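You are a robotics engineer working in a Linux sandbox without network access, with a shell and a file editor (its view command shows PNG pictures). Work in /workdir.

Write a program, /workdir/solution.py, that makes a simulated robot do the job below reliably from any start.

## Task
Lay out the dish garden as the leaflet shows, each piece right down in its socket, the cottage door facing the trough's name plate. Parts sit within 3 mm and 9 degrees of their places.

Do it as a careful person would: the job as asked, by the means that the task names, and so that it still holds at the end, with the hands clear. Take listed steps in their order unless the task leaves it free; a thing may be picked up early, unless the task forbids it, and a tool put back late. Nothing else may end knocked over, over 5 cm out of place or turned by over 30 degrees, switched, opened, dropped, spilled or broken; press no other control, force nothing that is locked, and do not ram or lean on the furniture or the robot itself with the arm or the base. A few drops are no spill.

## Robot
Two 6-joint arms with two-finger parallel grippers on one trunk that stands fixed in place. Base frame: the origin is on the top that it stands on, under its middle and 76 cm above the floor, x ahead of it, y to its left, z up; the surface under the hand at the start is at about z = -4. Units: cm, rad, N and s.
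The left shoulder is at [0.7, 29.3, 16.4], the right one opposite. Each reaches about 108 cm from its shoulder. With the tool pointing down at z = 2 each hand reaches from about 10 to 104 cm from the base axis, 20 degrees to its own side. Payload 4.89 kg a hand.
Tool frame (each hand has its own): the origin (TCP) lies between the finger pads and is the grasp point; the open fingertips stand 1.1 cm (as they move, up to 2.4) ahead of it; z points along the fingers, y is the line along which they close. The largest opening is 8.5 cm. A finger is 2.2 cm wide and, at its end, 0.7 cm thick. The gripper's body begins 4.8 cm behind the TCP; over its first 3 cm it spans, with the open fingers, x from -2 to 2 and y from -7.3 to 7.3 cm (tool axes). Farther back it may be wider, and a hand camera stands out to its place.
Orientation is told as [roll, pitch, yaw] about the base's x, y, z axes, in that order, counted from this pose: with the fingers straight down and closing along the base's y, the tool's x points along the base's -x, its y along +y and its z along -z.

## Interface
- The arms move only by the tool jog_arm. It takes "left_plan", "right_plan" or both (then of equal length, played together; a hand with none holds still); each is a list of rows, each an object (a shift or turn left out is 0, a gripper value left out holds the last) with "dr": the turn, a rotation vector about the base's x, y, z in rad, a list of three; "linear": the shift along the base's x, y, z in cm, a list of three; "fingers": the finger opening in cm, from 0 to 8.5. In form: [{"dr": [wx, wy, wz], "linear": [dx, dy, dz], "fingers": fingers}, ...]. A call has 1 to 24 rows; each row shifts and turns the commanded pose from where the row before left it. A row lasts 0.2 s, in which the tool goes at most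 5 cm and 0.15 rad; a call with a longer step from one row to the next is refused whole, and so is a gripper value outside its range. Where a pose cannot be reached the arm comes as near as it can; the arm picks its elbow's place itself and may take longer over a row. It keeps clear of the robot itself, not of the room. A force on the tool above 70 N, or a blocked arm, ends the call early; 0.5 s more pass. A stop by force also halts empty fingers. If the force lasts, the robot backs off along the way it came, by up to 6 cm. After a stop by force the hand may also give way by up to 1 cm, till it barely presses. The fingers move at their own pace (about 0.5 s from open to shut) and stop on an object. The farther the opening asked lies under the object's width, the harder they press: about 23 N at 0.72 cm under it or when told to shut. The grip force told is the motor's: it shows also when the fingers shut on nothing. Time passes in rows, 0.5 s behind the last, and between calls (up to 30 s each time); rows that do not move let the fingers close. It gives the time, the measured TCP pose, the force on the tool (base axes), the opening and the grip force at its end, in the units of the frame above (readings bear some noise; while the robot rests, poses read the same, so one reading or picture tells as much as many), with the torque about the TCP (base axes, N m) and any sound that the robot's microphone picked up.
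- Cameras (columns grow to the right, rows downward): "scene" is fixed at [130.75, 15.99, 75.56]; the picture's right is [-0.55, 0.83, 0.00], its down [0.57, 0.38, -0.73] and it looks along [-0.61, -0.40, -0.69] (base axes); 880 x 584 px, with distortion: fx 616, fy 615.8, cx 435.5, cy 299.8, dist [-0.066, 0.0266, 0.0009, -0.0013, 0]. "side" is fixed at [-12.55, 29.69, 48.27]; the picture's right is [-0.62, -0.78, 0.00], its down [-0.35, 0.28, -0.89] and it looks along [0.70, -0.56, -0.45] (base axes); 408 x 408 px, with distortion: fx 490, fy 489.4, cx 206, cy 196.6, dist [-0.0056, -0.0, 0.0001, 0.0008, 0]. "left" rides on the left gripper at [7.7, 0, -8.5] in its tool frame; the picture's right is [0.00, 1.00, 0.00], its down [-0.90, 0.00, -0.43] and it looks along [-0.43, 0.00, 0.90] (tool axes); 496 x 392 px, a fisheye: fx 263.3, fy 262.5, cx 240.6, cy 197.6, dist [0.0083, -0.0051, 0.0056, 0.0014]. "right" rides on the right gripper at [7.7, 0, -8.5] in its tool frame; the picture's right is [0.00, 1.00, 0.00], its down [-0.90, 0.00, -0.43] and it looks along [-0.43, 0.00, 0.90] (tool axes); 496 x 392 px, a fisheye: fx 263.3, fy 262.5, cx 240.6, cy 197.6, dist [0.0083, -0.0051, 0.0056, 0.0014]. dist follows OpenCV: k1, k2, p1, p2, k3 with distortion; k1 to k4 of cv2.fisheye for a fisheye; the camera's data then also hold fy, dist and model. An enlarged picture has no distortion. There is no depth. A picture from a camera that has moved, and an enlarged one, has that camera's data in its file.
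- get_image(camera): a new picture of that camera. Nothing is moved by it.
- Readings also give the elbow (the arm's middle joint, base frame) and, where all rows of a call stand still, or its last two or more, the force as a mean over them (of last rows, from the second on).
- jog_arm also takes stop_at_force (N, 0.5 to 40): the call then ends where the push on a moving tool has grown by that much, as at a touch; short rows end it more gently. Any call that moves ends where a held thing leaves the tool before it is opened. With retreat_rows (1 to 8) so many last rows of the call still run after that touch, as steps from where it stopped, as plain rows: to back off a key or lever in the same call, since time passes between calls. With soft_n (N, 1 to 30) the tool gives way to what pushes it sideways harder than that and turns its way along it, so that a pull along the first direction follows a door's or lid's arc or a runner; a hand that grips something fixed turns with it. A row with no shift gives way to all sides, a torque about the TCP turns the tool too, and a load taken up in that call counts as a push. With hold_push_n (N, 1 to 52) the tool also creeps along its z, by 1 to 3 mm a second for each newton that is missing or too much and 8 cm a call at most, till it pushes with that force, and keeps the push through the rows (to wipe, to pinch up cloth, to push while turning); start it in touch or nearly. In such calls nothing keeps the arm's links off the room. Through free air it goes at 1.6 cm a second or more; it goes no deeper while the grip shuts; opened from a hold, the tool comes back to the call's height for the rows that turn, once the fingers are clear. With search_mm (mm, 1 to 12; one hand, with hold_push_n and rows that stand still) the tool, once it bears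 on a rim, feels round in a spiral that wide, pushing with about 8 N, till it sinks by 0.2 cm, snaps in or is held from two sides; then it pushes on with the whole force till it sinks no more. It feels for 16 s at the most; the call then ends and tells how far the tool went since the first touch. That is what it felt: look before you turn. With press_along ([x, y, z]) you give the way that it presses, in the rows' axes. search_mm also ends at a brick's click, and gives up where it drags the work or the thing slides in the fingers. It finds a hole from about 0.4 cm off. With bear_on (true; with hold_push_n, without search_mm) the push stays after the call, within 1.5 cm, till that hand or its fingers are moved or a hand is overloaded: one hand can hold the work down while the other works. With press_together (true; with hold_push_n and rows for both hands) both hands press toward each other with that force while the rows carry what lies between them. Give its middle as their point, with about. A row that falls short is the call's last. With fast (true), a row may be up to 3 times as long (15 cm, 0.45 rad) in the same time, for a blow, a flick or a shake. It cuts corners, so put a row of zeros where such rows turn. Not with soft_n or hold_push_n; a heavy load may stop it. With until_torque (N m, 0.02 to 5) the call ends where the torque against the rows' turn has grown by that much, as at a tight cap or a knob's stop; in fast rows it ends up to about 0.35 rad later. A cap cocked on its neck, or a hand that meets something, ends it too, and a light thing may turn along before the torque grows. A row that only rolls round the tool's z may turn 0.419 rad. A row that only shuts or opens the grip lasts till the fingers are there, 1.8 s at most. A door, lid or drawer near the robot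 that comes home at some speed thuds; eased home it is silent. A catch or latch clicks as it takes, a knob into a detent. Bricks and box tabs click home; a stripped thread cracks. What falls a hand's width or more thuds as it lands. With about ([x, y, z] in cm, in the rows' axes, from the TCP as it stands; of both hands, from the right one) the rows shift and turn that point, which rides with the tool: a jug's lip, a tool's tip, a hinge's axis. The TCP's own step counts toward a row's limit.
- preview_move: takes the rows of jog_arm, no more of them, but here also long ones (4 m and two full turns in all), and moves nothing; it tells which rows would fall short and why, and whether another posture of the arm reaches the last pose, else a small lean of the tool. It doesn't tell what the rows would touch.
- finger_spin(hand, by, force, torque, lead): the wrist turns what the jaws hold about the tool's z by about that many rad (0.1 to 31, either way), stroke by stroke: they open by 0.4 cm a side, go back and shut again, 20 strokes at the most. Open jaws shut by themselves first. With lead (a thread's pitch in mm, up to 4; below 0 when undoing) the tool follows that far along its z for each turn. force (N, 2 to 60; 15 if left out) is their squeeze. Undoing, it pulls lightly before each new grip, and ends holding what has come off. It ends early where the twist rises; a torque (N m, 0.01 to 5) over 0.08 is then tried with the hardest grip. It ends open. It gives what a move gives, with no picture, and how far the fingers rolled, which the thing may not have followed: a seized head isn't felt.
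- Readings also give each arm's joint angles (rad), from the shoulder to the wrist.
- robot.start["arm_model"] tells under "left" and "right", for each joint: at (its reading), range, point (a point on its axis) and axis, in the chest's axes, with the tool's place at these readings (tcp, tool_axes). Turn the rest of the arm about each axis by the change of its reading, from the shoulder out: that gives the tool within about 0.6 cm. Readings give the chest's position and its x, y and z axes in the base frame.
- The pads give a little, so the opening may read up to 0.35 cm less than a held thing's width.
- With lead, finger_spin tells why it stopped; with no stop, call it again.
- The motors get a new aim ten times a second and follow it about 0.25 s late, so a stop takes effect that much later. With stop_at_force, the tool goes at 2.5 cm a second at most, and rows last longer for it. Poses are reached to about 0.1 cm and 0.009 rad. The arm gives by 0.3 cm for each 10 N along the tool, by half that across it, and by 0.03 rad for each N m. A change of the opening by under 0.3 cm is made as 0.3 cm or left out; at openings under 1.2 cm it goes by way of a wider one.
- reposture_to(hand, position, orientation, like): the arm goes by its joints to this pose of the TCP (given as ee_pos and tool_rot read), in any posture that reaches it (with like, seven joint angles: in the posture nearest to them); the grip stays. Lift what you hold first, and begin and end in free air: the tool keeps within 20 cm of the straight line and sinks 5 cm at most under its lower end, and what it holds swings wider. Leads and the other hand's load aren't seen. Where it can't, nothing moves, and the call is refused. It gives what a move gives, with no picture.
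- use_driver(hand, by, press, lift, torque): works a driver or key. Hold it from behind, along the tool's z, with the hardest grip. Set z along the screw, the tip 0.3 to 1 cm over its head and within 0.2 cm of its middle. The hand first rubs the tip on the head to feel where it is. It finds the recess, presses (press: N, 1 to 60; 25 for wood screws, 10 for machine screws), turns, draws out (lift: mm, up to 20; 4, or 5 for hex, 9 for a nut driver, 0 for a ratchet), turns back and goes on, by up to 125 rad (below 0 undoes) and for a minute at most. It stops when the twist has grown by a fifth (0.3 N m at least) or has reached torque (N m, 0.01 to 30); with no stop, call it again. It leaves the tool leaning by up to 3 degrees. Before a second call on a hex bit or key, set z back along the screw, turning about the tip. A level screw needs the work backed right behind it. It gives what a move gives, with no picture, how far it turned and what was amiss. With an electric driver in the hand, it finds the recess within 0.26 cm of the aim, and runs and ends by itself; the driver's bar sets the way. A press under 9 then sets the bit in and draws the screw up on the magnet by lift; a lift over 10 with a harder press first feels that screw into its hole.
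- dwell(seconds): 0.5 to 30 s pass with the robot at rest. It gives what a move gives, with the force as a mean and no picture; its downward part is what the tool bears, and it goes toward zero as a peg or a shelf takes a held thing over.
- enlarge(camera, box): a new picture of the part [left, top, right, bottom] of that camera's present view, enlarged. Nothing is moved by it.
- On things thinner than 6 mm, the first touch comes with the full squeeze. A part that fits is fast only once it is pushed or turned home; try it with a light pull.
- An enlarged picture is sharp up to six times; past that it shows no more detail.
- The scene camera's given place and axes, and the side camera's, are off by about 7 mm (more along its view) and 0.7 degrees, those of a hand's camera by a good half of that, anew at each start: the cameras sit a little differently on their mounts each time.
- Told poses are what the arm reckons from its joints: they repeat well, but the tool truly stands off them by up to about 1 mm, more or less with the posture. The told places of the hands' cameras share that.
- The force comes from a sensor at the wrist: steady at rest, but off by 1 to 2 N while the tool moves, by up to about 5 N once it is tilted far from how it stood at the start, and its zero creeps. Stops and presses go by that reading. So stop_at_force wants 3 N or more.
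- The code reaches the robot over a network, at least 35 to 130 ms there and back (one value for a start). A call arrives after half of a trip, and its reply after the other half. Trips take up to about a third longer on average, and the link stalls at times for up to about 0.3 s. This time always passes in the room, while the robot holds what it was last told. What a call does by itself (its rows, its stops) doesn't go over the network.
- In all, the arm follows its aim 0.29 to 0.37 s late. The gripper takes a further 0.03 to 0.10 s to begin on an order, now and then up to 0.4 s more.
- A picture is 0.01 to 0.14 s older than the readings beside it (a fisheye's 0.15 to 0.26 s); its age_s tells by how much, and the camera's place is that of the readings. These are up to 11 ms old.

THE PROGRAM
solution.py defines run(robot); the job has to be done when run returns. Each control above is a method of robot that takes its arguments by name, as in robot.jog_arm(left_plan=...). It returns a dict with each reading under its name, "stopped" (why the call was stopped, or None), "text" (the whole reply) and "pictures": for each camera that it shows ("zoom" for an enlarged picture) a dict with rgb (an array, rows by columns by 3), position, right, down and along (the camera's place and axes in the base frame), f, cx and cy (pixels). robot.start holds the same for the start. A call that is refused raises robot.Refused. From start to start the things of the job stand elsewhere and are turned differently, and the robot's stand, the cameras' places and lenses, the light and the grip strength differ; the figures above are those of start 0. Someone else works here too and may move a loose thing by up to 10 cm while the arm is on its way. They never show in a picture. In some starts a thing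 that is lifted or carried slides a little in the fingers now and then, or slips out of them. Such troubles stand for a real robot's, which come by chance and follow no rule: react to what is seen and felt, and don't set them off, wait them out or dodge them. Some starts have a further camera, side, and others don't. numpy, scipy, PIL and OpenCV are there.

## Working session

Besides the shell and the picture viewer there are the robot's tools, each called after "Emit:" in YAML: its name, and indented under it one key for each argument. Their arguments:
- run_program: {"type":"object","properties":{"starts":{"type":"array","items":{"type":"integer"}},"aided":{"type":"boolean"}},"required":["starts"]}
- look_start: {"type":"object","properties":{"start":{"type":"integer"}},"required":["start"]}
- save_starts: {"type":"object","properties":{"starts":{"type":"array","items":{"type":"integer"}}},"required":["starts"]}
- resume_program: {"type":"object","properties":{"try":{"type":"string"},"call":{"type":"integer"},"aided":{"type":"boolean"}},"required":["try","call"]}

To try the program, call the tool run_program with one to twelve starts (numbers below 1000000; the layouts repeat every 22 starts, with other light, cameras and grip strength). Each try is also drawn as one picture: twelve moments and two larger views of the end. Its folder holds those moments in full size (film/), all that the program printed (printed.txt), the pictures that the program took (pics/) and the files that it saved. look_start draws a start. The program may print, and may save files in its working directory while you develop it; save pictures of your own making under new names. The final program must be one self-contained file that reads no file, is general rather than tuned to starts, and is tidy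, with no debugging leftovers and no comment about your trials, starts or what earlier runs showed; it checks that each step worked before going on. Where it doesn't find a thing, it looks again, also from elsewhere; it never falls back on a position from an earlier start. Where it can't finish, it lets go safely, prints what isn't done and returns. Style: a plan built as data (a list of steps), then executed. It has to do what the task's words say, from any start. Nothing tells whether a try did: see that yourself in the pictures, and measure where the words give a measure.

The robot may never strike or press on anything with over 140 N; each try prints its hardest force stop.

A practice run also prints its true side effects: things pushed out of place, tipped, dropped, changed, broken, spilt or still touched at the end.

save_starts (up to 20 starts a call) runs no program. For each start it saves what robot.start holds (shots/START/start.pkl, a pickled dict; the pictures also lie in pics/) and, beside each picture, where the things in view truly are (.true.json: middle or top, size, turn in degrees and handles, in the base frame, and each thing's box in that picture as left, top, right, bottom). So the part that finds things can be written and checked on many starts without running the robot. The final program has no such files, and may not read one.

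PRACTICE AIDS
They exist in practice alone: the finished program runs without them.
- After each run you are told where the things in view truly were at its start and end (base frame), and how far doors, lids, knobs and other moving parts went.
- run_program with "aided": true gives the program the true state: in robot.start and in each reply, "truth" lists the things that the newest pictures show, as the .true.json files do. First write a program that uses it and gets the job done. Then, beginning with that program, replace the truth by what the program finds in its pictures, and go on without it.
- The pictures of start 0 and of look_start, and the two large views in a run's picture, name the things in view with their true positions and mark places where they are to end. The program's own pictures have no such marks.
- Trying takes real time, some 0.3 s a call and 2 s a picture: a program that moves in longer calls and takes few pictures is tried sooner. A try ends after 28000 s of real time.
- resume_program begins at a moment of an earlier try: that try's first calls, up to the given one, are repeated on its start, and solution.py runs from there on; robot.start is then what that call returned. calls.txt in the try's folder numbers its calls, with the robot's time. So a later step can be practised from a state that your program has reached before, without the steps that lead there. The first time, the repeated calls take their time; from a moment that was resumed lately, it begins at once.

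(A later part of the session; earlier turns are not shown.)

```bash
cd /workdir; python dev/ev.py 024; cat dev/o1.txt; grep -H -E "SETBACK|   !|SLID|search" runs/024_*/out.txt | cut -c10-230
```

```text
024_start67 n16 drift [ 0.03 -0.02] 0.3deg worst [0.12 0.   0.3 ] ok | lean [] sound 0  cpu 130.27 real 2061.62 [] 
024_start69 n16 drift [0.04 0.01] 0.1deg worst [0.1  0.   1.12] ok | lean [] sound 0  cpu 186.66 real 2768.86 [] 
024_start70 n16 drift [-0.01  0.01] -0.2deg worst [0.12 0.   2.17] ok | lean [] sound 0  cpu 280.76 real 2940.62 [] 
024_start72 n16 drift [-0.43  0.15] 0.8deg worst [0.13 0.   0.78] ok | lean [('right forearm', '8'), ('right forearm', '6')] sound 0  cpu 252.79 real 2674.42 [] 
024_start73 n16 drift [-0.31 -0.16] 0.1deg worst [0.13 0.   0.93] ok | lean [] sound 0  cpu 115.23 real 1884.20 [] 
024_start75 n16 drift [-0.05  0.08] 0.3deg worst [0.13 0.   0.72] ok | lean [] sound 0  cpu 130.12 real 1955.13 [] 
024_start76 n16 drift [-0.09 -0.04] -0.2deg worst [0.08 0.   0.79] ok | lean [] sound 0  cpu 224.94 real 2906.71 [] 
024_start77 n16 drift [0.02 0.02] 0.0deg worst [0.1  0.   0.01] ok | lean [] sound 0  cpu 160.79 real 2214.22 [] 
024_start78 n16 drift [ 0.03 -0.  ] 0.3deg worst [0.15 0.   1.26] ok | lean [] sound 0  cpu 124.82 real 1961.66 [] 
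024_start81 n16 drift [-0.04 -0.14] 0.6deg worst [0.1  0.   0.63] ok | lean [] sound 0  cpu 109.60 real 1801.40 [] 
024_start84 n16 drift [-0.   -0.03] 0.2deg worst [0.12 0.   0.84] ok | lean [] sound 0  cpu 193.14 real 2523.35 [] 
024_start85 n16 drift [0.02 0.01] 0.2deg worst [0.1  0.   0.17] ok | lean [('right forearm', '6'), ('right forearm', '6'), ('right forearm', '5')] sound 0  cpu 201.77 real 2428.16 [] 
0 10s ['nerve plant:rough q0.49 12.7/0', 'fern:rough q0.71 94.2/85']
17 18s ['yellow toadstool:FALSE q0.79 [-36.  14.  -2.]']
3 21s ['cottage roof:rough q0.79 0.1/11S']
21 25s ['nerve plant:rough q0.34 24.6/0', 'fern:rough q0.50 76.8/85', 'bridge:rough q0.83 13.5/15']
14 22s ['cottage:rough q0.82 89.9/90']
5 30s ['firebox:FALSE q0.51 [14.  9. -1.]']
1 10s ['chimney:FALSE q0.57 [14.  9. -1.]']
6 10s []
start67/out.txt: 38 t230 c100 SETBACK nerve plant the fingers closed on nothing 
start69/out.txt:   ! 179 stopped in row 3 (right hand): it sank and bears again, or is held from two sides; the commanded pose is now the measured one {}
start69/out.txt: 66 t384 c179 search [-0.   -0.1  -0.32] [0.2, -0.9, 3.0] clock: 383.8 left_ee_pos: [46.37, 53.33, 24.9] left_tool_rot: [0.002, 0.007, 0.604] left_f 
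start69/out.txt:   ! 202 stopped in row 3 (right hand): it sank and bears again, or is held from two sides; the commanded pose is now the measured one {}
start69/out.txt: 74 t429 c202 search [ 0.07 -0.12 -0.36] [0.9, -0.3, 1.9] clock: 429.2 left_ee_pos: [46.37, 53.33, 24.9] left_tool_rot: [0.002, 0.007, 0.604] left_f 
start69/out.txt:104 t611 c294 search [-0.16  0.09  0.81] [-0.2, -3.1, 9.3] clock: 610.6 left_ee_pos: [46.36, 53.34, 24.91] left_tool_rot: [0.0, 0.007, 0.604] left_fo 
start69/out.txt:108 t638 c303 search [-0.18  0.2   0.74] [-0.5, -3.5, 9.9] clock: 638.1 left_ee_pos: [46.37, 53.33, 24.91] left_tool_rot: [0.0, 0.007, 0.604] left_fo 
start69/out.txt:112 t665 c312 search [-0.13  0.08  0.77] [-2.3, -2.5, 10.5] clock: 665.3 left_ee_pos: [46.36, 53.33, 24.91] left_tool_rot: [0.0, 0.007, 0.604] left_fo 
start69/out.txt:114 t668 c314 SETBACK beehive it doesn't go into its socket 
start69/out.txt:   ! 344 stopped in row 3 (left hand): it sank and bears again, or is held from two sides; the commanded pose is now the measured one {}
start69/out.txt:122 t731 c344 search [-0.05  0.08  0.03] [-0.5, 0.3, 1.6] clock: 730.6 left_ee_pos: [64.55, -23.9, 3.41] left_tool_rot: [-0.019, -0.012, -2.37] left 
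start69/out.txt:   ! 447 stopped in row 3 (right hand): it sank and bears again, or is held from two sides; the commanded pose is now the measured one {}
start69/out.txt:153 t938 c447 search [ 0.13 -0.28 -0.19] [0.0, 0.2, 1.7] clock: 937.9 left_ee_pos: [46.36, 53.32, 24.95] left_tool_rot: [-0.004, 0.003, 0.595] left 
start69/out.txt:   ! 494 stopped in row 3 (left hand): it sank and bears again, or is held from two sides; the commanded pose is now the measured one {}
start69/out.txt:168 t1028 c494 search [0.09 0.04 0.05] [-1.7, -0.6, 1.4] clock: 1028.0 left_ee_pos: [84.81, -17.73, 3.57] left_tool_rot: [-0.017, -0.52, 0.008] lef 
start72/out.txt:   ! 121 None {'the right forearm leant on something, up to 8 N': ''}
start72/out.txt:   ! 122 None {'the right forearm leant on something, up to 6 N': ''}
start72/out.txt:   ! 231 stopped in row 8 (right hand): the held thing left the tool; the commanded pose is now the measured one {}
start72/out.txt: 71 t578 c231 SETBACK cottage it slipped out of the fingers 
start72/out.txt:   ! 292 stopped in row 3 (right hand): it sank and bears again, or is held from two sides; the commanded pose is now the measured one {}
start72/out.txt: 88 t716 c292 search [-0.17 -0.02  0.19] [-1.2, -0.1, 1.1] clock: 716.5 left_ee_pos: [46.33, 53.36, 24.98] left_tool_rot: [0.0, 0.002, 0.602] left_fo 
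start72/out.txt:   ! 372 stopped in row 3 (left hand): it sank and bears again, or is held from two sides; the commanded pose is now the measured one {}
start72/out.txt:114 t870 c372 search [ 0.09 -0.05  0.13] [0.6, -0.5, 1.1] clock: 870.5 left_ee_pos: [69.64, -18.86, 3.39] left_tool_rot: [0.0, 0.0, 0.787] left_forc 
start72/out.txt:163 t1188 c527 search [-0.63  0.42  0.18] [-3.0, -8.8, 8.9] clock: 1187.7 left_ee_pos: [46.44, 53.37, 24.99] left_tool_rot: [0.003, 0.007, 0.599] left 
start72/out.txt:165 t1192 c531 SLID [-0.39  0.16 -0.  ] 0.01  REG [('track', 0.64)]
start72/out.txt:   ! 552 stopped in row 3 (left hand): it sank and bears again, or is held from two sides; the commanded pose is now the measured one {}
start72/out.txt:173 t1235 c552 search [0.2  0.05 0.21] [0.5, -1.0, 2.6] clock: 1235.3 left_ee_pos: [69.54, -13.3, 4.15] left_tool_rot: [-0.005, -0.156, -2.606] le 
start73/out.txt: 42 t256 c113 search [-0.   -0.15 -0.15] [-9.4, -5.6, 9.6] clock: 255.8 left_ee_pos: [46.39, 53.3, 24.86] left_tool_rot: [0.0, 0.003, 0.599] left_for 
start73/out.txt: 43 t259 c116 SLID [-0.07 -0.08 -0.  ] -0.01  REG [('track', 0.92)]
start73/out.txt:   ! 206 stopped in row 3 (right hand): it sank and bears again, or is held from two sides; the commanded pose is now the measured one {}
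start73/out.txt: 72 t445 c206 search [-0.02 -0.11 -0.09] [0.4, 0.0, 1.0] clock: 444.9 left_ee_pos: [46.39, 53.29, 24.85] left_tool_rot: [0.0, 0.003, 0.599] left_fo 
start73/out.txt:   ! 230 stopped in row 3 (left hand): it sank and bears again, or is held from two sides; the commanded pose is now the measured one {}
start73/out.txt: 80 t495 c230 search [-0.3  -0.15 -0.  ] [-1.4, -0.7, 1.7] clock: 494.9 left_ee_pos: [71.16, -23.18, 3.73] left_tool_rot: [-0.005, -0.359, 0.0] left_ 
start73/out.txt: 81 t498 c233 SLID [-0.28 -0.11  0.  ] 0.00  REG [('track', 0.93)]
start73/out.txt:   ! 293 stopped in row 4 (right hand): the held thing left the tool; the commanded pose is now the measured one {}
start73/out.txt:102 t618 c293 SETBACK red toadstool it slipped out of the fingers 
start75/out.txt: 94 t630 c292 search [-0.   -0.27 -0.13] [5.8, -0.2, 7.9] clock: 629.5 left_ee_pos: [84.37, -16.91, 5.2] left_tool_rot: [0.007, -0.703, -1.552] left 
start75/out.txt: 95 t633 c295 SLID [-0.05  0.11 -0.  ] 0.00  REG [('track', 0.62)]
start76/out.txt:   ! 215 stopped in row 3 (right hand): the held thing left the tool; the commanded pose is now the measured one {}
start76/out.txt: 46 t508 c215 SETBACK nerve plant it slipped out of the fingers 
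start76/out.txt: 47 t511 c218 SLID [-0.12 -0.02 -0.  ] -0.00  REG [('track', 0.84)]
start76/out.txt: 60 t569 c248 SETBACK cottage the fingers closed on nothing 
start76/out.txt:   ! 338 stopped in row 3 (right hand): it sank and bears again, or is held from two sides; the commanded pose is now the measured one {}
start76/out.txt: 89 t738 c338 search [-0.2  -0.11 -0.12] [-0.8, 0.3, 1.6] clock: 737.9 left_ee_pos: [46.37, 53.33, 24.94] left_tool_rot: [-0.005, 0.0, 0.604] left_f 
start76/out.txt:   ! 406 stopped in row 3 (left hand): it sank and bears again, or is held from two sides; the commanded pose is now the measured one {}
start76/out.txt:111 t865 c406 search [ 0.07 -0.04  0.15] [0.1, 1.2, 2.0] clock: 865.2 left_ee_pos: [69.3, -17.76, 3.93] left_tool_rot: [0.004, -0.365, -2.1] left_f 
start76/out.txt:   ! 431 stopped in row 3 (right hand): it sank and bears again, or is held from two sides; the commanded pose is now the measured one {}
start76/out.txt:119 t921 c431 search [ 0.19  0.13 -0.05] [-0.4, 0.0, 1.8] clock: 920.9 left_ee_pos: [46.39, 53.31, 24.95] left_tool_rot: [0.002, -0.002, 0.597] left 
start77/out.txt:   ! 366 stopped in row 3 (left hand): it sank and bears again, or is held from two sides; the commanded pose is now the measured one {}
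start77/out.txt:112 t823 c366 search [ 0.11 -0.01  0.05] [0.2, -0.2, 1.7] clock: 822.8 left_ee_pos: [74.12, -12.27, 3.58] left_tool_rot: [0.002, -0.691, -1.578] lef 
start78/out.txt:   ! 214 stopped in row 3 (right hand): it sank and bears again, or is held from two sides; the commanded pose is now the measured one {}
start78/out.txt: 74 t453 c214 search [-0.04 -0.05 -0.05] [1.0, -1.0, 3.6] clock: 452.7 left_ee_pos: [46.33, 53.33, 24.99] left_tool_rot: [-0.002, -0.005, 0.604] lef 
start78/out.txt:   ! 415 stopped in row 20 (left hand): the held thing left the tool; the commanded pose is now the measured one {}
start78/out.txt:138 t851 c415 SETBACK lantern roof it slipped out of the fingers 
start81/out.txt:   ! 220 stopped in row 3 (right hand): it sank and bears again, or is held from two sides; the commanded pose is now the measured one {}
start81/out.txt: 74 t452 c220 search [-0.18 -0.41 -0.04] [-0.1, 0.9, 1.0] clock: 452.5 left_ee_pos: [46.39, 53.35, 24.93] left_tool_rot: [0.002, 0.004, 0.602] left_ 
start81/out.txt: 75 t456 c223 SLID [-0.06 -0.17  0.01] 0.01  REG [('track', 0.85)]
start84/out.txt:103 t611 c313 SLID [-0.15  0.21  0.  ] -0.02  REG [('track', 0.77)]
start84/out.txt:   ! 326 stopped in row 5 (left hand): the held thing left the tool; the commanded pose is now the measured one {}
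start84/out.txt:109 t638 c326 SETBACK fence it slipped out of the fingers 
start84/out.txt:115 t665 c342 SLID [ 0.13 -0.21 -0.  ] 0.02  REG [('track', 0.77)]
start84/out.txt:   ! 461 stopped in row 8 (left hand): the held thing left the tool; the commanded pose is now the measured one {}
start84/out.txt:151 t938 c461 SETBACK lantern post it slipped out of the fingers 
start84/out.txt:179 t1135 c548 SETBACK firebox the fingers closed on nothing 
start85/out.txt:   ! 46 None {'the right forearm leant on something, up to 6 N': ''}
start85/out.txt:   ! 47 None {'the right forearm leant on something, up to 6 N': ''}
start85/out.txt:   ! 48 None {'the right forearm leant on something, up to 5 N': ''}
start85/out.txt:   ! 241 stopped in row 3 (left hand): it sank and bears again, or is held from two sides; the commanded pose is now the measured one {}
start85/out.txt: 81 t562 c241 search [ 0.13 -0.07  0.11] [0.3, -0.8, 2.0] clock: 562.1 left_ee_pos: [69.67, -18.87, 3.43] left_tool_rot: [0.014, -0.014, -2.353] lef 
start85/out.txt:   ! 372 stopped in row 3 (right hand): it sank and bears again, or is held from two sides; the commanded pose is now the measured one {}
start85/out.txt:120 t851 c372 search [-0.03 -0.05 -0.07] [0.1, -1.7, 0.6] clock: 851.0 left_ee_pos: [46.34, 53.37, 24.95] left_tool_rot: [-0.003, 0.002, 0.597] left 
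start85/out.txt:   ! 509 stopped in row 4 (left hand): the held thing left the tool; the commanded pose is now the measured one {}
start85/out.txt:161 t1170 c509 SETBACK lantern roof it slipped out of the fingers 
```

```bash
cd /workdir && sed -n 17,36p runs/024_start85/out.txt | cut -c1-200; grep -n -E "^ *(4[3-9]|50)\b" runs/024_start85/calls.txt | cut -c1-260; echo; sed -n 98,128p runs/024_start69/out.txt | cut -c1-330
```

```text
 17 t64 c29 found fern q 0.61 foot [ 25.58 -19.99  -4.  ] tilt 0.0 yaw -13 S | TRUE err [-0.09 -0.06  0.05] tilt 0 yaw -50.0 foot -4.0
 18 t64 c29 found nerve plant q 0.57 foot [11.31 13.87 -2.8 ] tilt 0.0 yaw -2 S | TRUE err [-0.26 -0.   -0.05] tilt 0 yaw -48.0 foot -2.8
 19 t90 c36 study nerve plant q 0.93 foot [11.36 13.96 -2.8 ] tilt 0.0 yaw -1 S | TRUE err [-0.21  0.09 -0.05] tilt 0 yaw -48.0 foot -2.8
 20 t99 c41 study fern q 0.80 foot [ 25.71 -20.    -4.  ] tilt 0.0 yaw 0 S | TRUE err [ 0.03 -0.07  0.05] tilt 0 yaw -50.0 foot -4.0
 21 t99 c41 move fern right fetch w2.40 cost 5.4 tilts 42/42 cam low tip-foot [ 0.   -0.    1.29] 
 22 t119 c44 confirm fern q 0.79 foot [ 25.74 -19.92  -4.01] tilt 0.0 yaw -5 S True | TRUE err [0.06 0.01 0.04] tilt 0 yaw -50.0 foot -4.0
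 23 t119 c44 move fern right fetch w2.40 cost 5.3 tilts 45/45 cam low tip-foot [0.   0.   1.29] 
   ! 46 None {'the right forearm leant on something, up to 6 N': ''}
   ! 47 None {'the right forearm leant on something, up to 6 N': ''}
   ! 48 None {'the right forearm leant on something, up to 5 N': ''}
 24 t136 c48 gripped 2.33 2.40 [0.2, -0.7, -1.8] 
 25 t161 c56 move firebox right stage w2.30 cost 2.0 tilts 40/40 cam low tip-foot [0.82 0.   1.33] 
 26 t176 c60 confirm firebox q 0.00 False 
 27 t186 c66 study firebox q 0.70 foot [28.92 -9.12 -4.  ] tilt 0.0 yaw -20 S | TRUE err [0.04 0.02 0.  ] tilt 0 yaw -19.0 foot -4.0
 28 t186 c66 move firebox right stage w2.30 cost 2.4 tilts 40/40 cam low tip-foot [ 0.82 -0.    1.33] 
 29 t196 c70 confirm firebox q 0.34 foot [28.88 -8.97 -4.  ] tilt 0.0 yaw -11 S False | TRUE err [0.   0.16 0.  ] tilt 0 yaw -19.0 foot -4.0
 30 t207 c76 study firebox q 0.67 foot [28.89 -9.12 -4.  ] tilt 0.0 yaw -6 S | TRUE err [0.01 0.01 0.  ] tilt 0 yaw -19.0 foot -4.0
 31 t207 c76 move firebox right stage w2.30 cost 2.0 tilts 40/40 cam low tip-foot [ 0.79 -0.21  1.33] 
 32 t218 c80 confirm firebox q 0.37 foot [28.86 -9.01 -4.  ] tilt 0.0 yaw 3 S False | TRUE err [-0.02  0.13 -0.  ] tilt 0 yaw -19.0 foot -4.0
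 33 t218 c80 move echeveria left seat w2.40 cost 2.4 tilts 40/40 cam low tip-foot [-0.58 -0.58  2.11] 
43:43 119.2 s enlarge
44:44 119.2 s enlarge
45:45 129.5 s jog_arm
46:46 133.9 s jog_arm
47:47 135.0 s jog_arm
48:48 136.4 s jog_arm
49:49 138.2 s jog_arm
50:50 140.0 s jog_arm

 96 t557 c272 check chimney q 0.79 foot [ 7.45 -4.51  4.86] tilt 0.3 yaw -0  off [-0.02  0.05 -0.14] | TRUE err [-0.28  0.03 -0.14] tilt 0 yaw 1.0 foot 5.0 REG [('track', 0.69), ('s', 0.68, [0.0, 0.0]), ('r', 0.51, [0.54, -0.36])]
 97 t557 c272 move beehive right seat w2.60 cost 2.7 tilts 40/40 cam low tip-foot [ 0.79 -0.21  1.99] 
 98 t564 c275 confirm beehive q 0.82 foot [21.32 -0.03 -2.8 ] tilt 0.0 yaw -14 S True | TRUE err [0.19 0.21 0.05] tilt 0 yaw 90.0 foot -2.8
 99 t564 c275 move beehive right seat w2.60 cost 2.6 tilts 40/40 cam low tip-foot [0.82 0.   1.99] 
100 t572 c279 gripped 2.52 2.60 [0.0, -0.3, 0.2] 
101 t586 c287 sight beehive q 0.77 foot [-10.88  -0.57   1.24] tilt 2.3 yaw -136  moved [-0.28 -0.57 -0.3 ] 2.25 | TRUE err [-0.25 -0.57 -0.42] tilt 4 yaw -32.0 foot 1.6 REG [('track', 0.82), ('r', 0.52, [0.27, -0.16]), ('s', 0.79, [-0.3, 0.14])]
102 t588 c290 sight beehive q 0.78 foot [-10.25  -0.12   1.41] tilt 0.9 yaw -136  moved [ 0.01 -0.07  0.01] 0.74 | TRUE err [-0.3  -0.56 -0.44] tilt 2 yaw -32.0 foot 1.8 REG [('r', 0.52, [0.27, -0.14]), ('s', 0.79, [-0.3, 0.11])]
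103 t593 c293 touch [ 0.03 -0.03  0.81] [0.6, -0.2, 2.5] True 
104 t611 c294 search [-0.16  0.09  0.81] [-0.2, -3.1, 9.3] clock: 610.6 left_ee_pos: [46.36, 53.34, 24.91] left_tool_rot: [0.0, 0.007, 0.604] left_fo 
105 t612 c295 touch [-0.16  0.2   0.8 ] [0.8, -0.8, 2.5] True 
106 t615 c299 sight beehive q 0.81 foot [-10.67   0.05   1.46] tilt 0.4 yaw -136  moved [-0.01 -0.02 -0.04] 0.61 | TRUE err [-0.31 -0.61 -0.49] tilt 1 yaw -32.0 foot 1.9 REG [('r', 0.48, [0.3, -0.08]), ('s', 0.8, [-0.32, 0.06])]
107 t621 c302 touch [0.02 0.04 0.74] [0.3, 0.1, 2.1] True 
108 t638 c303 search [-0.18  0.2   0.74] [-0.5, -3.5, 9.9] clock: 638.1 left_ee_pos: [46.37, 53.33, 24.91] left_tool_rot: [0.0, 0.007, 0.604] left_fo 
109 t640 c304 touch [-0.18  0.29  0.75] [1.0, -0.6, 2.6] True 
110 t642 c308 sight beehive q 0.83 foot [-10.61   0.12   1.53] tilt 0.3 yaw -135  moved [ 0.02 -0.02  0.01] 0.24 | TRUE err [-0.34 -0.66 -0.42] tilt 1 yaw -31.0 foot 2.0 REG [('r', 0.52, [0.28, -0.11]), ('s', 0.8, [-0.3, 0.09])]
111 t648 c311 touch [ 0.06 -0.06  0.75] [0.4, -0.1, 2.2] True 
112 t665 c312 search [-0.13  0.08  0.77] [-2.3, -2.5, 10.5] clock: 665.3 left_ee_pos: [46.36, 53.33, 24.91] left_tool_rot: [0.0, 0.007, 0.604] left_fo 
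113 t667 c313 touch [-0.15  0.18  0.77] [0.5, -0.7, 2.0] True 
114 t668 c314 SETBACK beehive it doesn't go into its socket 
115 t691 c325 study beehive q 0.83 foot [-30.07  25.63  -3.99] tilt 0.0 yaw -38 S | TRUE err [ 0.2  -0.03  0.06] tilt 0 yaw -11.0 foot -4.0
116 t691 c325 move beehive left seat w2.60 cost 2.1 tilts 0/0 cam low tip-foot [-0.58  0.16  1.57] 
117 t702 c329 confirm beehive q 0.94 foot [-30.21  25.6   -3.98] tilt 0.0 yaw -41 S True | TRUE err [ 0.06 -0.07  0.07] tilt 0 yaw -11.0 foot -4.0
118 t702 c329 move beehive left seat w2.60 cost 1.8 tilts 0/0 cam low tip-foot [-0.58  0.16  1.57] 
119 t712 c333 gripped 2.48 2.60 [-0.2, -0.6, 0.0] 
120 t722 c340 sight beehive q 0.86 foot [-10.62  -0.04   1.46] tilt 0.8 yaw -121  moved [ 0.01 -0.13 -0.01] 0.48 | TRUE err [-0.18 -0.21  0.01] tilt 2 yaw -91.0 foot 1.4 REG [('track', 0.84), ('l', 0.77, [0.02, -0.45]), ('s', 0.82, [0.0, 0.47])]
121 t728 c343 touch [-0.01  0.04  0.99] [-0.8, 0.2, 0.5] True 
   ! 344 stopped in row 3 (left hand): it sank and bears again, or is held from two sides; the commanded pose is now the measured one {}
122 t731 c344 search [-0.05  0.08  0.03] [-0.5, 0.3, 1.6] clock: 730.6 left_ee_pos: [64.55, -23.9, 3.41] left_tool_rot: [-0.019, -0.012, -2.37] left 
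123 t734 c348 check beehive q 0.93 foot [-10.61   0.11  -0.55] tilt 0.3 yaw -1  off [-0.02  0.03  0.05] | TRUE err [-0.15  0.14 -0.  ] tilt 0 yaw -91.0 foot -0.6 REG [('track', 0.84), ('s', 0.84, [0.01, 0.01]), ('l', 0.85, [0.02, -0.43])]
124 t753 c355 study bridge q 0.85 foot [-50.53  14.64  -3.85] tilt 10.0 yaw 45  | TRUE err [-0.03 -0.06  0.12] tilt 10 yaw 45.0 foot -4.2
125 t753 c355 move bridge left seat w2.42 cost 1.4 tilts 14/10 cam low tip-foot [-0.16  0.    2.01] 
```

```bash
cd /workdir && grep -H " trough " runs/024_*/out.txt runs/020_*/out.txt | grep -v "  1 t" | cut -c6-200; sed -n 1,2p runs/024_start69/out.txt; grep -E "sight|check" runs/024_start69/out.txt | sed -E 's/foot \[[^]]*\]//; s/tilt [0-9.]+ yaw -?[0-9.]+//g' | cut -c1-220 | head -40
```

```text
024_start67/out.txt:  2 t55 c25 trough [ 74.88 -24.26   0.  ] 0.00 9 [array([-0.01, -0.17, -0.86]), array([ 0.33,  0.  , -0.27]), array([0.24, 0.17, 0.28]), array([0., 0., 0.])] 
024_start69/out.txt:  2 t48 c24 trough [ 74.67 -24.17   0.  ] -0.01 9 [array([ 0.71, -0.36,  0.04]), array([ 0.23, -0.56, -0.51]), array([0.33, 0.05, 0.22]), array([0., 0., 0.])] 
024_start70/out.txt:  2 t52 c25 trough [ 74.83 -24.31   0.  ] 0.00 9 [array([ 0.19, -0.02, -0.4 ]), array([-0.56,  0.  ,  0.88]), array([ 0.07, -0.35,  0.34]), array([0., 0., 0.])] 
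024_start72/out.txt:  2 t50 c23 trough [ 79.82 -19.34   0.  ] -0.00 9 [array([-0.01,  1.06,  1.41]), array([-0.5 , -0.18,  0.39]), array([ 0.3 , -0.29, -0.08]), array([0., 0., 0.])] 
024_start73/out.txt:  2 t50 c24 trough [ 74.85 -24.18   0.  ] 0.00 9 [array([ 0.88, -0.23, -0.02]), array([ 0.49, -0.12, -0.15]), array([-0.62,  0.15,  0.37]), array([0., 0., 0.])] 
024_start75/out.txt:  2 t52 c23 trough [ 79.7  -19.35   0.  ] -0.00 9 [array([-0.19,  0.04,  0.32]), array([-0.06,  0.09,  0.25]), array([ 0.12,  0.25, -0.02]), array([0., 0., 0.])] 
024_start76/out.txt:  2 t53 c25 trough [ 74.69 -24.23   0.  ] -0.00 9 [array([-0.19,  0.06, -1.47]), array([ 0.32, -0.29, -0.27]), array([ 0.15,  0.28, -0.29]), array([0., 0., 0.])] 
024_start77/out.txt:  2 t58 c24 trough [ 79.77 -19.28   0.  ] 0.00 9 [array([ 0.39, -0.25, -0.61]), array([ 0.22, -0.16,  0.72]), array([-0.36, -0.04,  0.19]), array([0., 0., 0.])] 
024_start78/out.txt:  2 t53 c25 trough [ 74.76 -24.36   0.  ] -0.00 9 [array([-0.4 , -0.53, -0.8 ]), array([-0.33,  0.04,  0.01]), array([-0.13,  0.63, -0.03]), array([0., 0., 0.])] 
024_start81/out.txt:  2 t50 c24 trough [ 74.78 -24.15   0.  ] 0.00 9 [array([-0.02, -0.01,  0.37]), array([ 0.19, -0.02,  0.16]), array([-0.04, -0.25,  1.41]), array([0., 0., 0.])] 
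024_start84/out.txt:  2 t48 c24 trough [ 74.72 -24.28   0.  ] 0.00 9 [array([-0.26, -0.79, -0.23]), array([-0.24, -0.18, -0.11]), array([ 0.15, -0.3 ,  0.47]), array([0., 0., 0.])] 
024_start85/out.txt:  2 t61 c24 trough [ 79.72 -19.27   0.  ] -0.00 9 [array([ 0.41, -0.17, -0.33]), array([ 0.2 , -0.09, -0.49]), array([ 0.26, -0.09, -0.15]), array([0., 0., 0.])] 
020_start46/out.txt:  2 t56 c24 trough [ 79.81 -19.3    0.  ] -0.00 9 [array([0.04, 0.22, 1.37]), array([-0.06,  0.13,  0.71]), array([0.  , 0.17, 0.89]), array([0., 0., 0.])] 
020_start48/out.txt:  2 t56 c25 trough [ 74.75 -24.29   0.  ] -0.00 9 [array([-0.61,  0.65,  1.51]), array([-0.05, -0.17,  0.43]), array([-0.23, -0.26, -0.3 ]), array([0., 0., 0.])] 
020_start50/out.txt:  2 t46 c22 trough [ 79.94 -19.39   0.  ] 0.00 9 [array([-0.31,  0.26, -0.56]), array([-0.04, -0.01, -0.08]), array([ 0.34, -0.28,  0.76]), array([0., 0., 0.])] 
020_start53/out.txt:  2 t48 c22 trough [ 79.79 -19.29   0.  ] 0.00 9 [array([-0.08,  0.04, -0.69]), array([-0.46,  0.04,  0.21]), array([-0.39,  0.15,  0.14]), array([0., 0., 0.])] 
020_start54/out.txt:  2 t49 c24 trough [ 74.77 -24.24   0.  ] 0.00 9 [array([-0.15, -0.3 ,  2.31]), array([ 0.36, -0.07,  0.35]), array([ 0.11,  0.03, -0.32]), array([0., 0., 0.])] 
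020_start55/out.txt:  2 t45 c22 trough [ 79.83 -19.36   0.  ] -0.00 9 [array([0.18, 0.55, 0.39]), array([-0.07,  0.12, -0.14]), array([ 0.17, -0.44, -0.58]), array([0., 0., 0.])] 
020_start57/out.txt:  2 t51 c25 trough [ 74.77 -24.33   0.  ] 0.00 9 [array([-0.04, -0.04, -0.23]), array([0.13, 0.14, 0.21]), array([0.2 , 0.43, 0.2 ]), array([0., 0., 0.])] 
020_start59/out.txt:  2 t52 c25 trough [ 74.8  -24.22   0.  ] -0.00 9 [array([-0.11, -0.3 , -1.47]), array([-0.27,  0.  ,  0.23]), array([-0.34, -0.19,  0.07]), array([0., 0., 0.])] 
020_start60/out.txt:  2 t50 c24 trough [ 74.83 -24.26   0.  ] 0.00 9 [array([ 0.01,  0.69, -0.77]), array([-0.25,  0.33, -0.33]), array([-0.07,  0.04,  0.21]), array([0., 0., 0.])] 
020_start62/out.txt:  2 t48 c24 trough [ 74.74 -24.23   0.  ] 0.00 9 [array([0.32, 0.1 , 0.34]), array([ 0.24, -0.13, -0.21]), array([-0.15, -0.12,  0.36]), array([0., 0., 0.])] 
020_start63/out.txt:  2 t55 c24 trough [ 79.83 -19.3    0.  ] -0.00 9 [array([0.29, 0.28, 0.49]), array([ 0.03, -0.16,  0.21]), array([ 0.07,  0.43, -0.17]), array([0., 0., 0.])] 
020_start64/out.txt:  2 t50 c24 trough [ 74.78 -24.32   0.  ] -0.00 9 [array([ 0.21, -0.77,  0.58]), array([ 0.65, -0.12, -0.26]), array([0.31, 0.07, 0.61]), array([0., 0., 0.])] 
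  1 t17 c11 trough [ 74.76 -24.41   0.  ] -0.00 5 [array([ 0.58, -0.45,  0.14]), array([0., 0., 0.]), array([ 0.25, -0.14,  0.28]), array([0., 0., 0.])] 
  2 t48 c24 trough [ 74.67 -24.17   0.  ] -0.01 9 [array([ 0.71, -0.36,  0.04]), array([ 0.23, -0.56, -0.51]), array([0.33, 0.05, 0.22]), array([0., 0., 0.])] 
 25 t149 c59 sight echeveria q 0.82    moved [0.16 0.13 0.04] 2.14 | TRUE err [ 0.3  -0.22  0.09]  foot 1.5 REG [('track', 0.91), ('l', 0.65, [0.32, -0.32]), ('s', 0.88, [-0.31, 0.33])]
 27 t160 c66 check echeveria q 0.86    off [-0.02 -0.04 -0.  ] | TRUE err [ 0.01  0.17 -0.  ]  foot -0.6 REG [('track', 0.92), ('s', 0.92, [0.0, 0.0]), ('l', 0.92, [0.29, -0.3])]
 64 t373 c175 sight fern q 0.85    moved [-0.08 -0.13 -0.15] 1.95 | TRUE err [ 0.14 -0.19 -0.22]  foot 1.5 REG [('track', 0.85), ('r', 0.37, [0.34, 0.02]), ('s', 0.85, [-0.3, 0.0])]
 67 t387 c183 check fern q 0.69    off [ 0.02  0.02 -0.06] | TRUE err [-0.14  0.04 -0.01]  foot -0.6 REG [('track', 0.85), ('s', 0.85, [0.01, 0.0]), ('r', 0.47, [0.24, -0.33])]
 72 t419 c198 sight cottage q 0.79    moved [ 0.14 -0.1  -0.42] 1.29 | TRUE err [ 0.14 -0.03 -0.39]  foot 1.3 REG [('track', 0.8), ('r', 0.4, [0.2, 0.13]), ('s', 0.8, [-0.2, -0.12])]
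 75 t432 c206 check cottage q 0.85    off [ 0.05  0.02 -0.14] | TRUE err [-0.11 -0.01 -0.14]  foot -0.2 REG [('track', 0.82), ('s', 0.79, [0.0, 0.0]), ('r', 0.37, [0.19, -0.14])]
 83 t478 c229 sight cottage roof q 0.75    moved [ 0.05 -0.15 -0.14] 8.98 | TRUE err [ 0.12  0.11 -0.26]  foot 4.6 REG [('track', 0.83), ('r', 0.67, [0.32, 0.13]), ('s', 0.87, [-0.37, -0.1])]
 84 t481 c232 sight cottage roof q 0.81    moved [ 0.03 -0.09 -0.1 ] 1.18 | TRUE err [ 0.09  0.07 -0.31]  foot 5.0 REG [('r', 0.78, [0.32, 0.16]), ('s', 0.86, [-0.37, -0.12])]
 86 t490 c239 check cottage roof q 0.83    off [-0.03  0.01 -0.19] | TRUE err [-0.3  -0.02 -0.24]  foot 3.3 REG [('track', 0.84), ('s', 0.85, [0.0, 0.0]), ('r', 0.68, [0.48, -0.08])]
 94 t546 c265 sight chimney q 0.80    moved [ 0.2  -0.23 -0.34] 2.32 | TRUE err [ 0.19 -0.33 -0.23]  foot 7.4 REG [('track', 0.68), ('r', 0.76, [0.48, -0.29]), ('s', 0.93, [-0.47, 0.28])]
 96 t557 c272 check chimney q 0.79    off [-0.02  0.05 -0.14] | TRUE err [-0.28  0.03 -0.14]  foot 5.0 REG [('track', 0.69), ('s', 0.68, [0.0, 0.0]), ('r', 0.51, [0.54, -0.36])]
101 t586 c287 sight beehive q 0.77    moved [-0.28 -0.57 -0.3 ] 2.25 | TRUE err [-0.25 -0.57 -0.42]  foot 1.6 REG [('track', 0.82), ('r', 0.52, [0.27, -0.16]), ('s', 0.79, [-0.3, 0.14])]
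102 t588 c290 sight beehive q 0.78    moved [ 0.01 -0.07  0.01] 0.74 | TRUE err [-0.3  -0.56 -0.44]  foot 1.8 REG [('r', 0.52, [0.27, -0.14]), ('s', 0.79, [-0.3, 0.11])]
106 t615 c299 sight beehive q 0.81    moved [-0.01 -0.02 -0.04] 0.61 | TRUE err [-0.31 -0.61 -0.49]  foot 1.9 REG [('r', 0.48, [0.3, -0.08]), ('s', 0.8, [-0.32, 0.06])]
110 t642 c308 sight beehive q 0.83    moved [ 0.02 -0.02  0.01] 0.24 | TRUE err [-0.34 -0.66 -0.42]  foot 2.0 REG [('r', 0.52, [0.28, -0.11]), ('s', 0.8, [-0.3, 0.09])]
120 t722 c340 sight beehive q 0.86    moved [ 0.01 -0.13 -0.01] 0.48 | TRUE err [-0.18 -0.21  0.01]  foot 1.4 REG [('track', 0.84), ('l', 0.77, [0.02, -0.45]), ('s', 0.82, [0.0, 0.47])]
123 t734 c348 check beehive q 0.93    off [-0.02  0.03  0.05] | TRUE err [-0.15  0.14 -0.  ]  foot -0.6 REG [('track', 0.84), ('s', 0.84, [0.01, 0.01]), ('l', 0.85, [0.02, -0.43])]
129 t787 c370 sight bridge q 0.51    moved [ 0.28 -0.07 -0.04] 2.64 | TRUE err [ 0.09 -0.03  0.16]  foot 1.2 REG [('track', 0.82), ('l', 0.75, [0.25, -0.14]), ('s', 0.8, [-0.21, 0.17])]
131 t797 c377 check bridge q 0.63    off [-0.06 -0.02  0.07] | TRUE err [-0.18  0.14  0.07]  foot -0.6 REG [('track', 0.83), ('s', 0.83, [0.01, 0.0]), ('l', 0.84, [0.21, -0.17])]
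132 t810 c382 check bridge q 0.74    off [-0.04 -0.02  0.08] | TRUE err [-0.16  0.13  0.08]  foot -0.6 REG [('s', 0.83, [0.01, 0.0]), ('l', 0.84, [0.21, -0.17]), ('l', 0.9, [0.13, -0.3]), ('l', 0.91, [-0.07, -0.27])]
137 t838 c397 sight well q 0.77    moved [0.04 0.01 0.14] 0.29 | TRUE err [ 0.   -0.21  0.17]  foot 1.4 REG [('track', 0.73), ('l', 0.8, [0.17, -0.29]), ('s', 0.72, [-0.09, 0.34])]
139 t848 c404 check well q 0.78    off [ 0.01 -0.02  0.04] | TRUE err [-0.11  0.08 -0.01]  foot -0.2 REG [('track', 0.73), ('s', 0.71, [0.0, 0.0]), ('l', 0.85, [0.17, -0.27])]
144 t873 c418 sight yellow toadstool q 0.81    moved [ 0.1  -0.1   0.07] 2.02 | TRUE err [-0.13 -0.39  0.01]  foot 1.5 REG [('track', 0.81), ('l', 0.68, [-0.03, -0.5]), ('s', 0.79, [0.06, 0.5])]
146 t883 c425 check yellow toadstool q 0.80    off [-0.02 -0.01  0.06] | TRUE err [-0.1   0.17  0.06]  foot -0.6 REG [('track', 0.81), ('s', 0.82, [0.01, 0.0]), ('l', 0.85, [0.05, -0.43])]
151 t925 c443 sight red toadstool q 0.69    moved [ 0.25 -0.16 -0.36] 3.50 | TRUE err [ 0.19 -0.09 -0.18]  foot 1.3 REG [('track', 0.66), ('r', 0.36, [0.21, 0.04]), ('s', 0.54, [-0.2, -0.03])]
154 t941 c451 check red toadstool q 0.83    off [-0.05 -0.02  0.  ] | TRUE err [-0.17 -0.06  0.  ]  foot -0.6 REG [('track', 0.67), ('s', 0.67, [0.0, 0.01]), ('r', 0.55, [0.48, -0.32])]
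159 t974 c467 sight fence q 0.80    moved [ 0.12 -0.03  0.2 ] 0.58 | TRUE err [ 0.07 -0.17  0.21]  foot 1.5 REG [('track', 0.78), ('l', 0.73, [0.13, -0.38]), ('s', 0.77, [-0.07, 0.42])]
161 t984 c474 check fence q 0.88    off [0.04 0.   0.04] | TRUE err [-0.05  0.11  0.04]  foot -0.6 REG [('track', 0.78), ('s', 0.78, [0.01, 0.0]), ('l', 0.78, [0.14, -0.3])]
166 t1018 c490 sight fence q 0.51    moved [ 0.1  -0.05  0.16] 1.09 | TRUE err [ 0.26 -0.05  0.11]  foot 1.5 REG [('track', 0.74), ('l', 0.66, [0.25, -0.15]), ('s', 0.69, [-0.22, 0.17])]
169 t1031 c498 check fence q 0.82    off [ 0.06 -0.02  0.06] | TRUE err [-0.12  0.04  0.06]  foot -0.6 REG [('track', 0.71), ('s', 0.71, [0.01, 0.0]), ('l', 0.59, [0.18, -0.11])]
174 t1062 c513 sight lantern post q 0.58    moved [0.11 0.06 0.02] 0.18 | TRUE err [ 0.07  0.08 -0.  ]  foot 1.5 REG [('track', 0.79), ('l', 0.59, [0.2, -0.09]), ('s', 0.77, [-0.19, 0.08])]
176 t1071 c520 check lantern post q 0.72    off [0.05 0.02 0.05] | TRUE err [-0.14  0.23 -0.  ]  foot -0.6 REG [('track', 0.8), ('s', 0.8, [0.01, -0.0]), ('l', 0.87, [0.16, -0.16])]
181 t1092 c534 sight firebox q 0.66    moved [ 0.06 -0.04  0.02] 0.06 | TRUE err [0.1  0.05 0.01]  foot 4.6 REG [('track', 0.8), ('l', 0.52, [0.3, -0.15]), ('s', 0.84, [-0.26, 0.14])]
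183 t1101 c541 check firebox q 0.73    off [ 0.09 -0.02  0.06] | TRUE err [-0.09  0.19  0.06]  foot 3.0 REG [('track', 0.8), ('s', 0.8, [0.01, -0.0]), ('l', 0.88, [0.19, -0.24])]
190 t1133 c559 sight lantern roof q 0.44    moved [ 0.06 -0.01  0.03] 0.52 | TRUE err [ 0.19 -0.11  0.03]  foot 6.3 REG [('track', 0.8), ('l', 0.58, [0.31, -0.34]), ('s', 0.8, [-0.24, 0.27])]
192 t1142 c566 check lantern roof q 0.69    off [ 0.05 -0.04  0.05] | TRUE err [-0.04  0.16  0.05]  foot 4.8 REG [('track', 0.8), ('s', 0.8, [0.01, -0.0]), ('l', 0.92, [0.21, -0.29])]
213 t1216 c597 sight nerve plant q 0.86    moved [ 0.25  0.02 -0.17] 1.77 | TRUE err [0.3 0.1 0.1]  foot 1.1 REG [('track', 0.76), ('l', 0.58, [0.32, -0.15]), ('s', 0.69, [-0.3, 0.15])]
215 t1226 c604 check nerve plant q 0.71    off [-0.04  0.01  0.01] | TRUE err [-0.    0.29 -0.04]  foot -0.6 REG [('track', 0.74), ('s', 0.74, [0.01, -0.0]), ('l', 0.67, [0.27, -0.16])]
```

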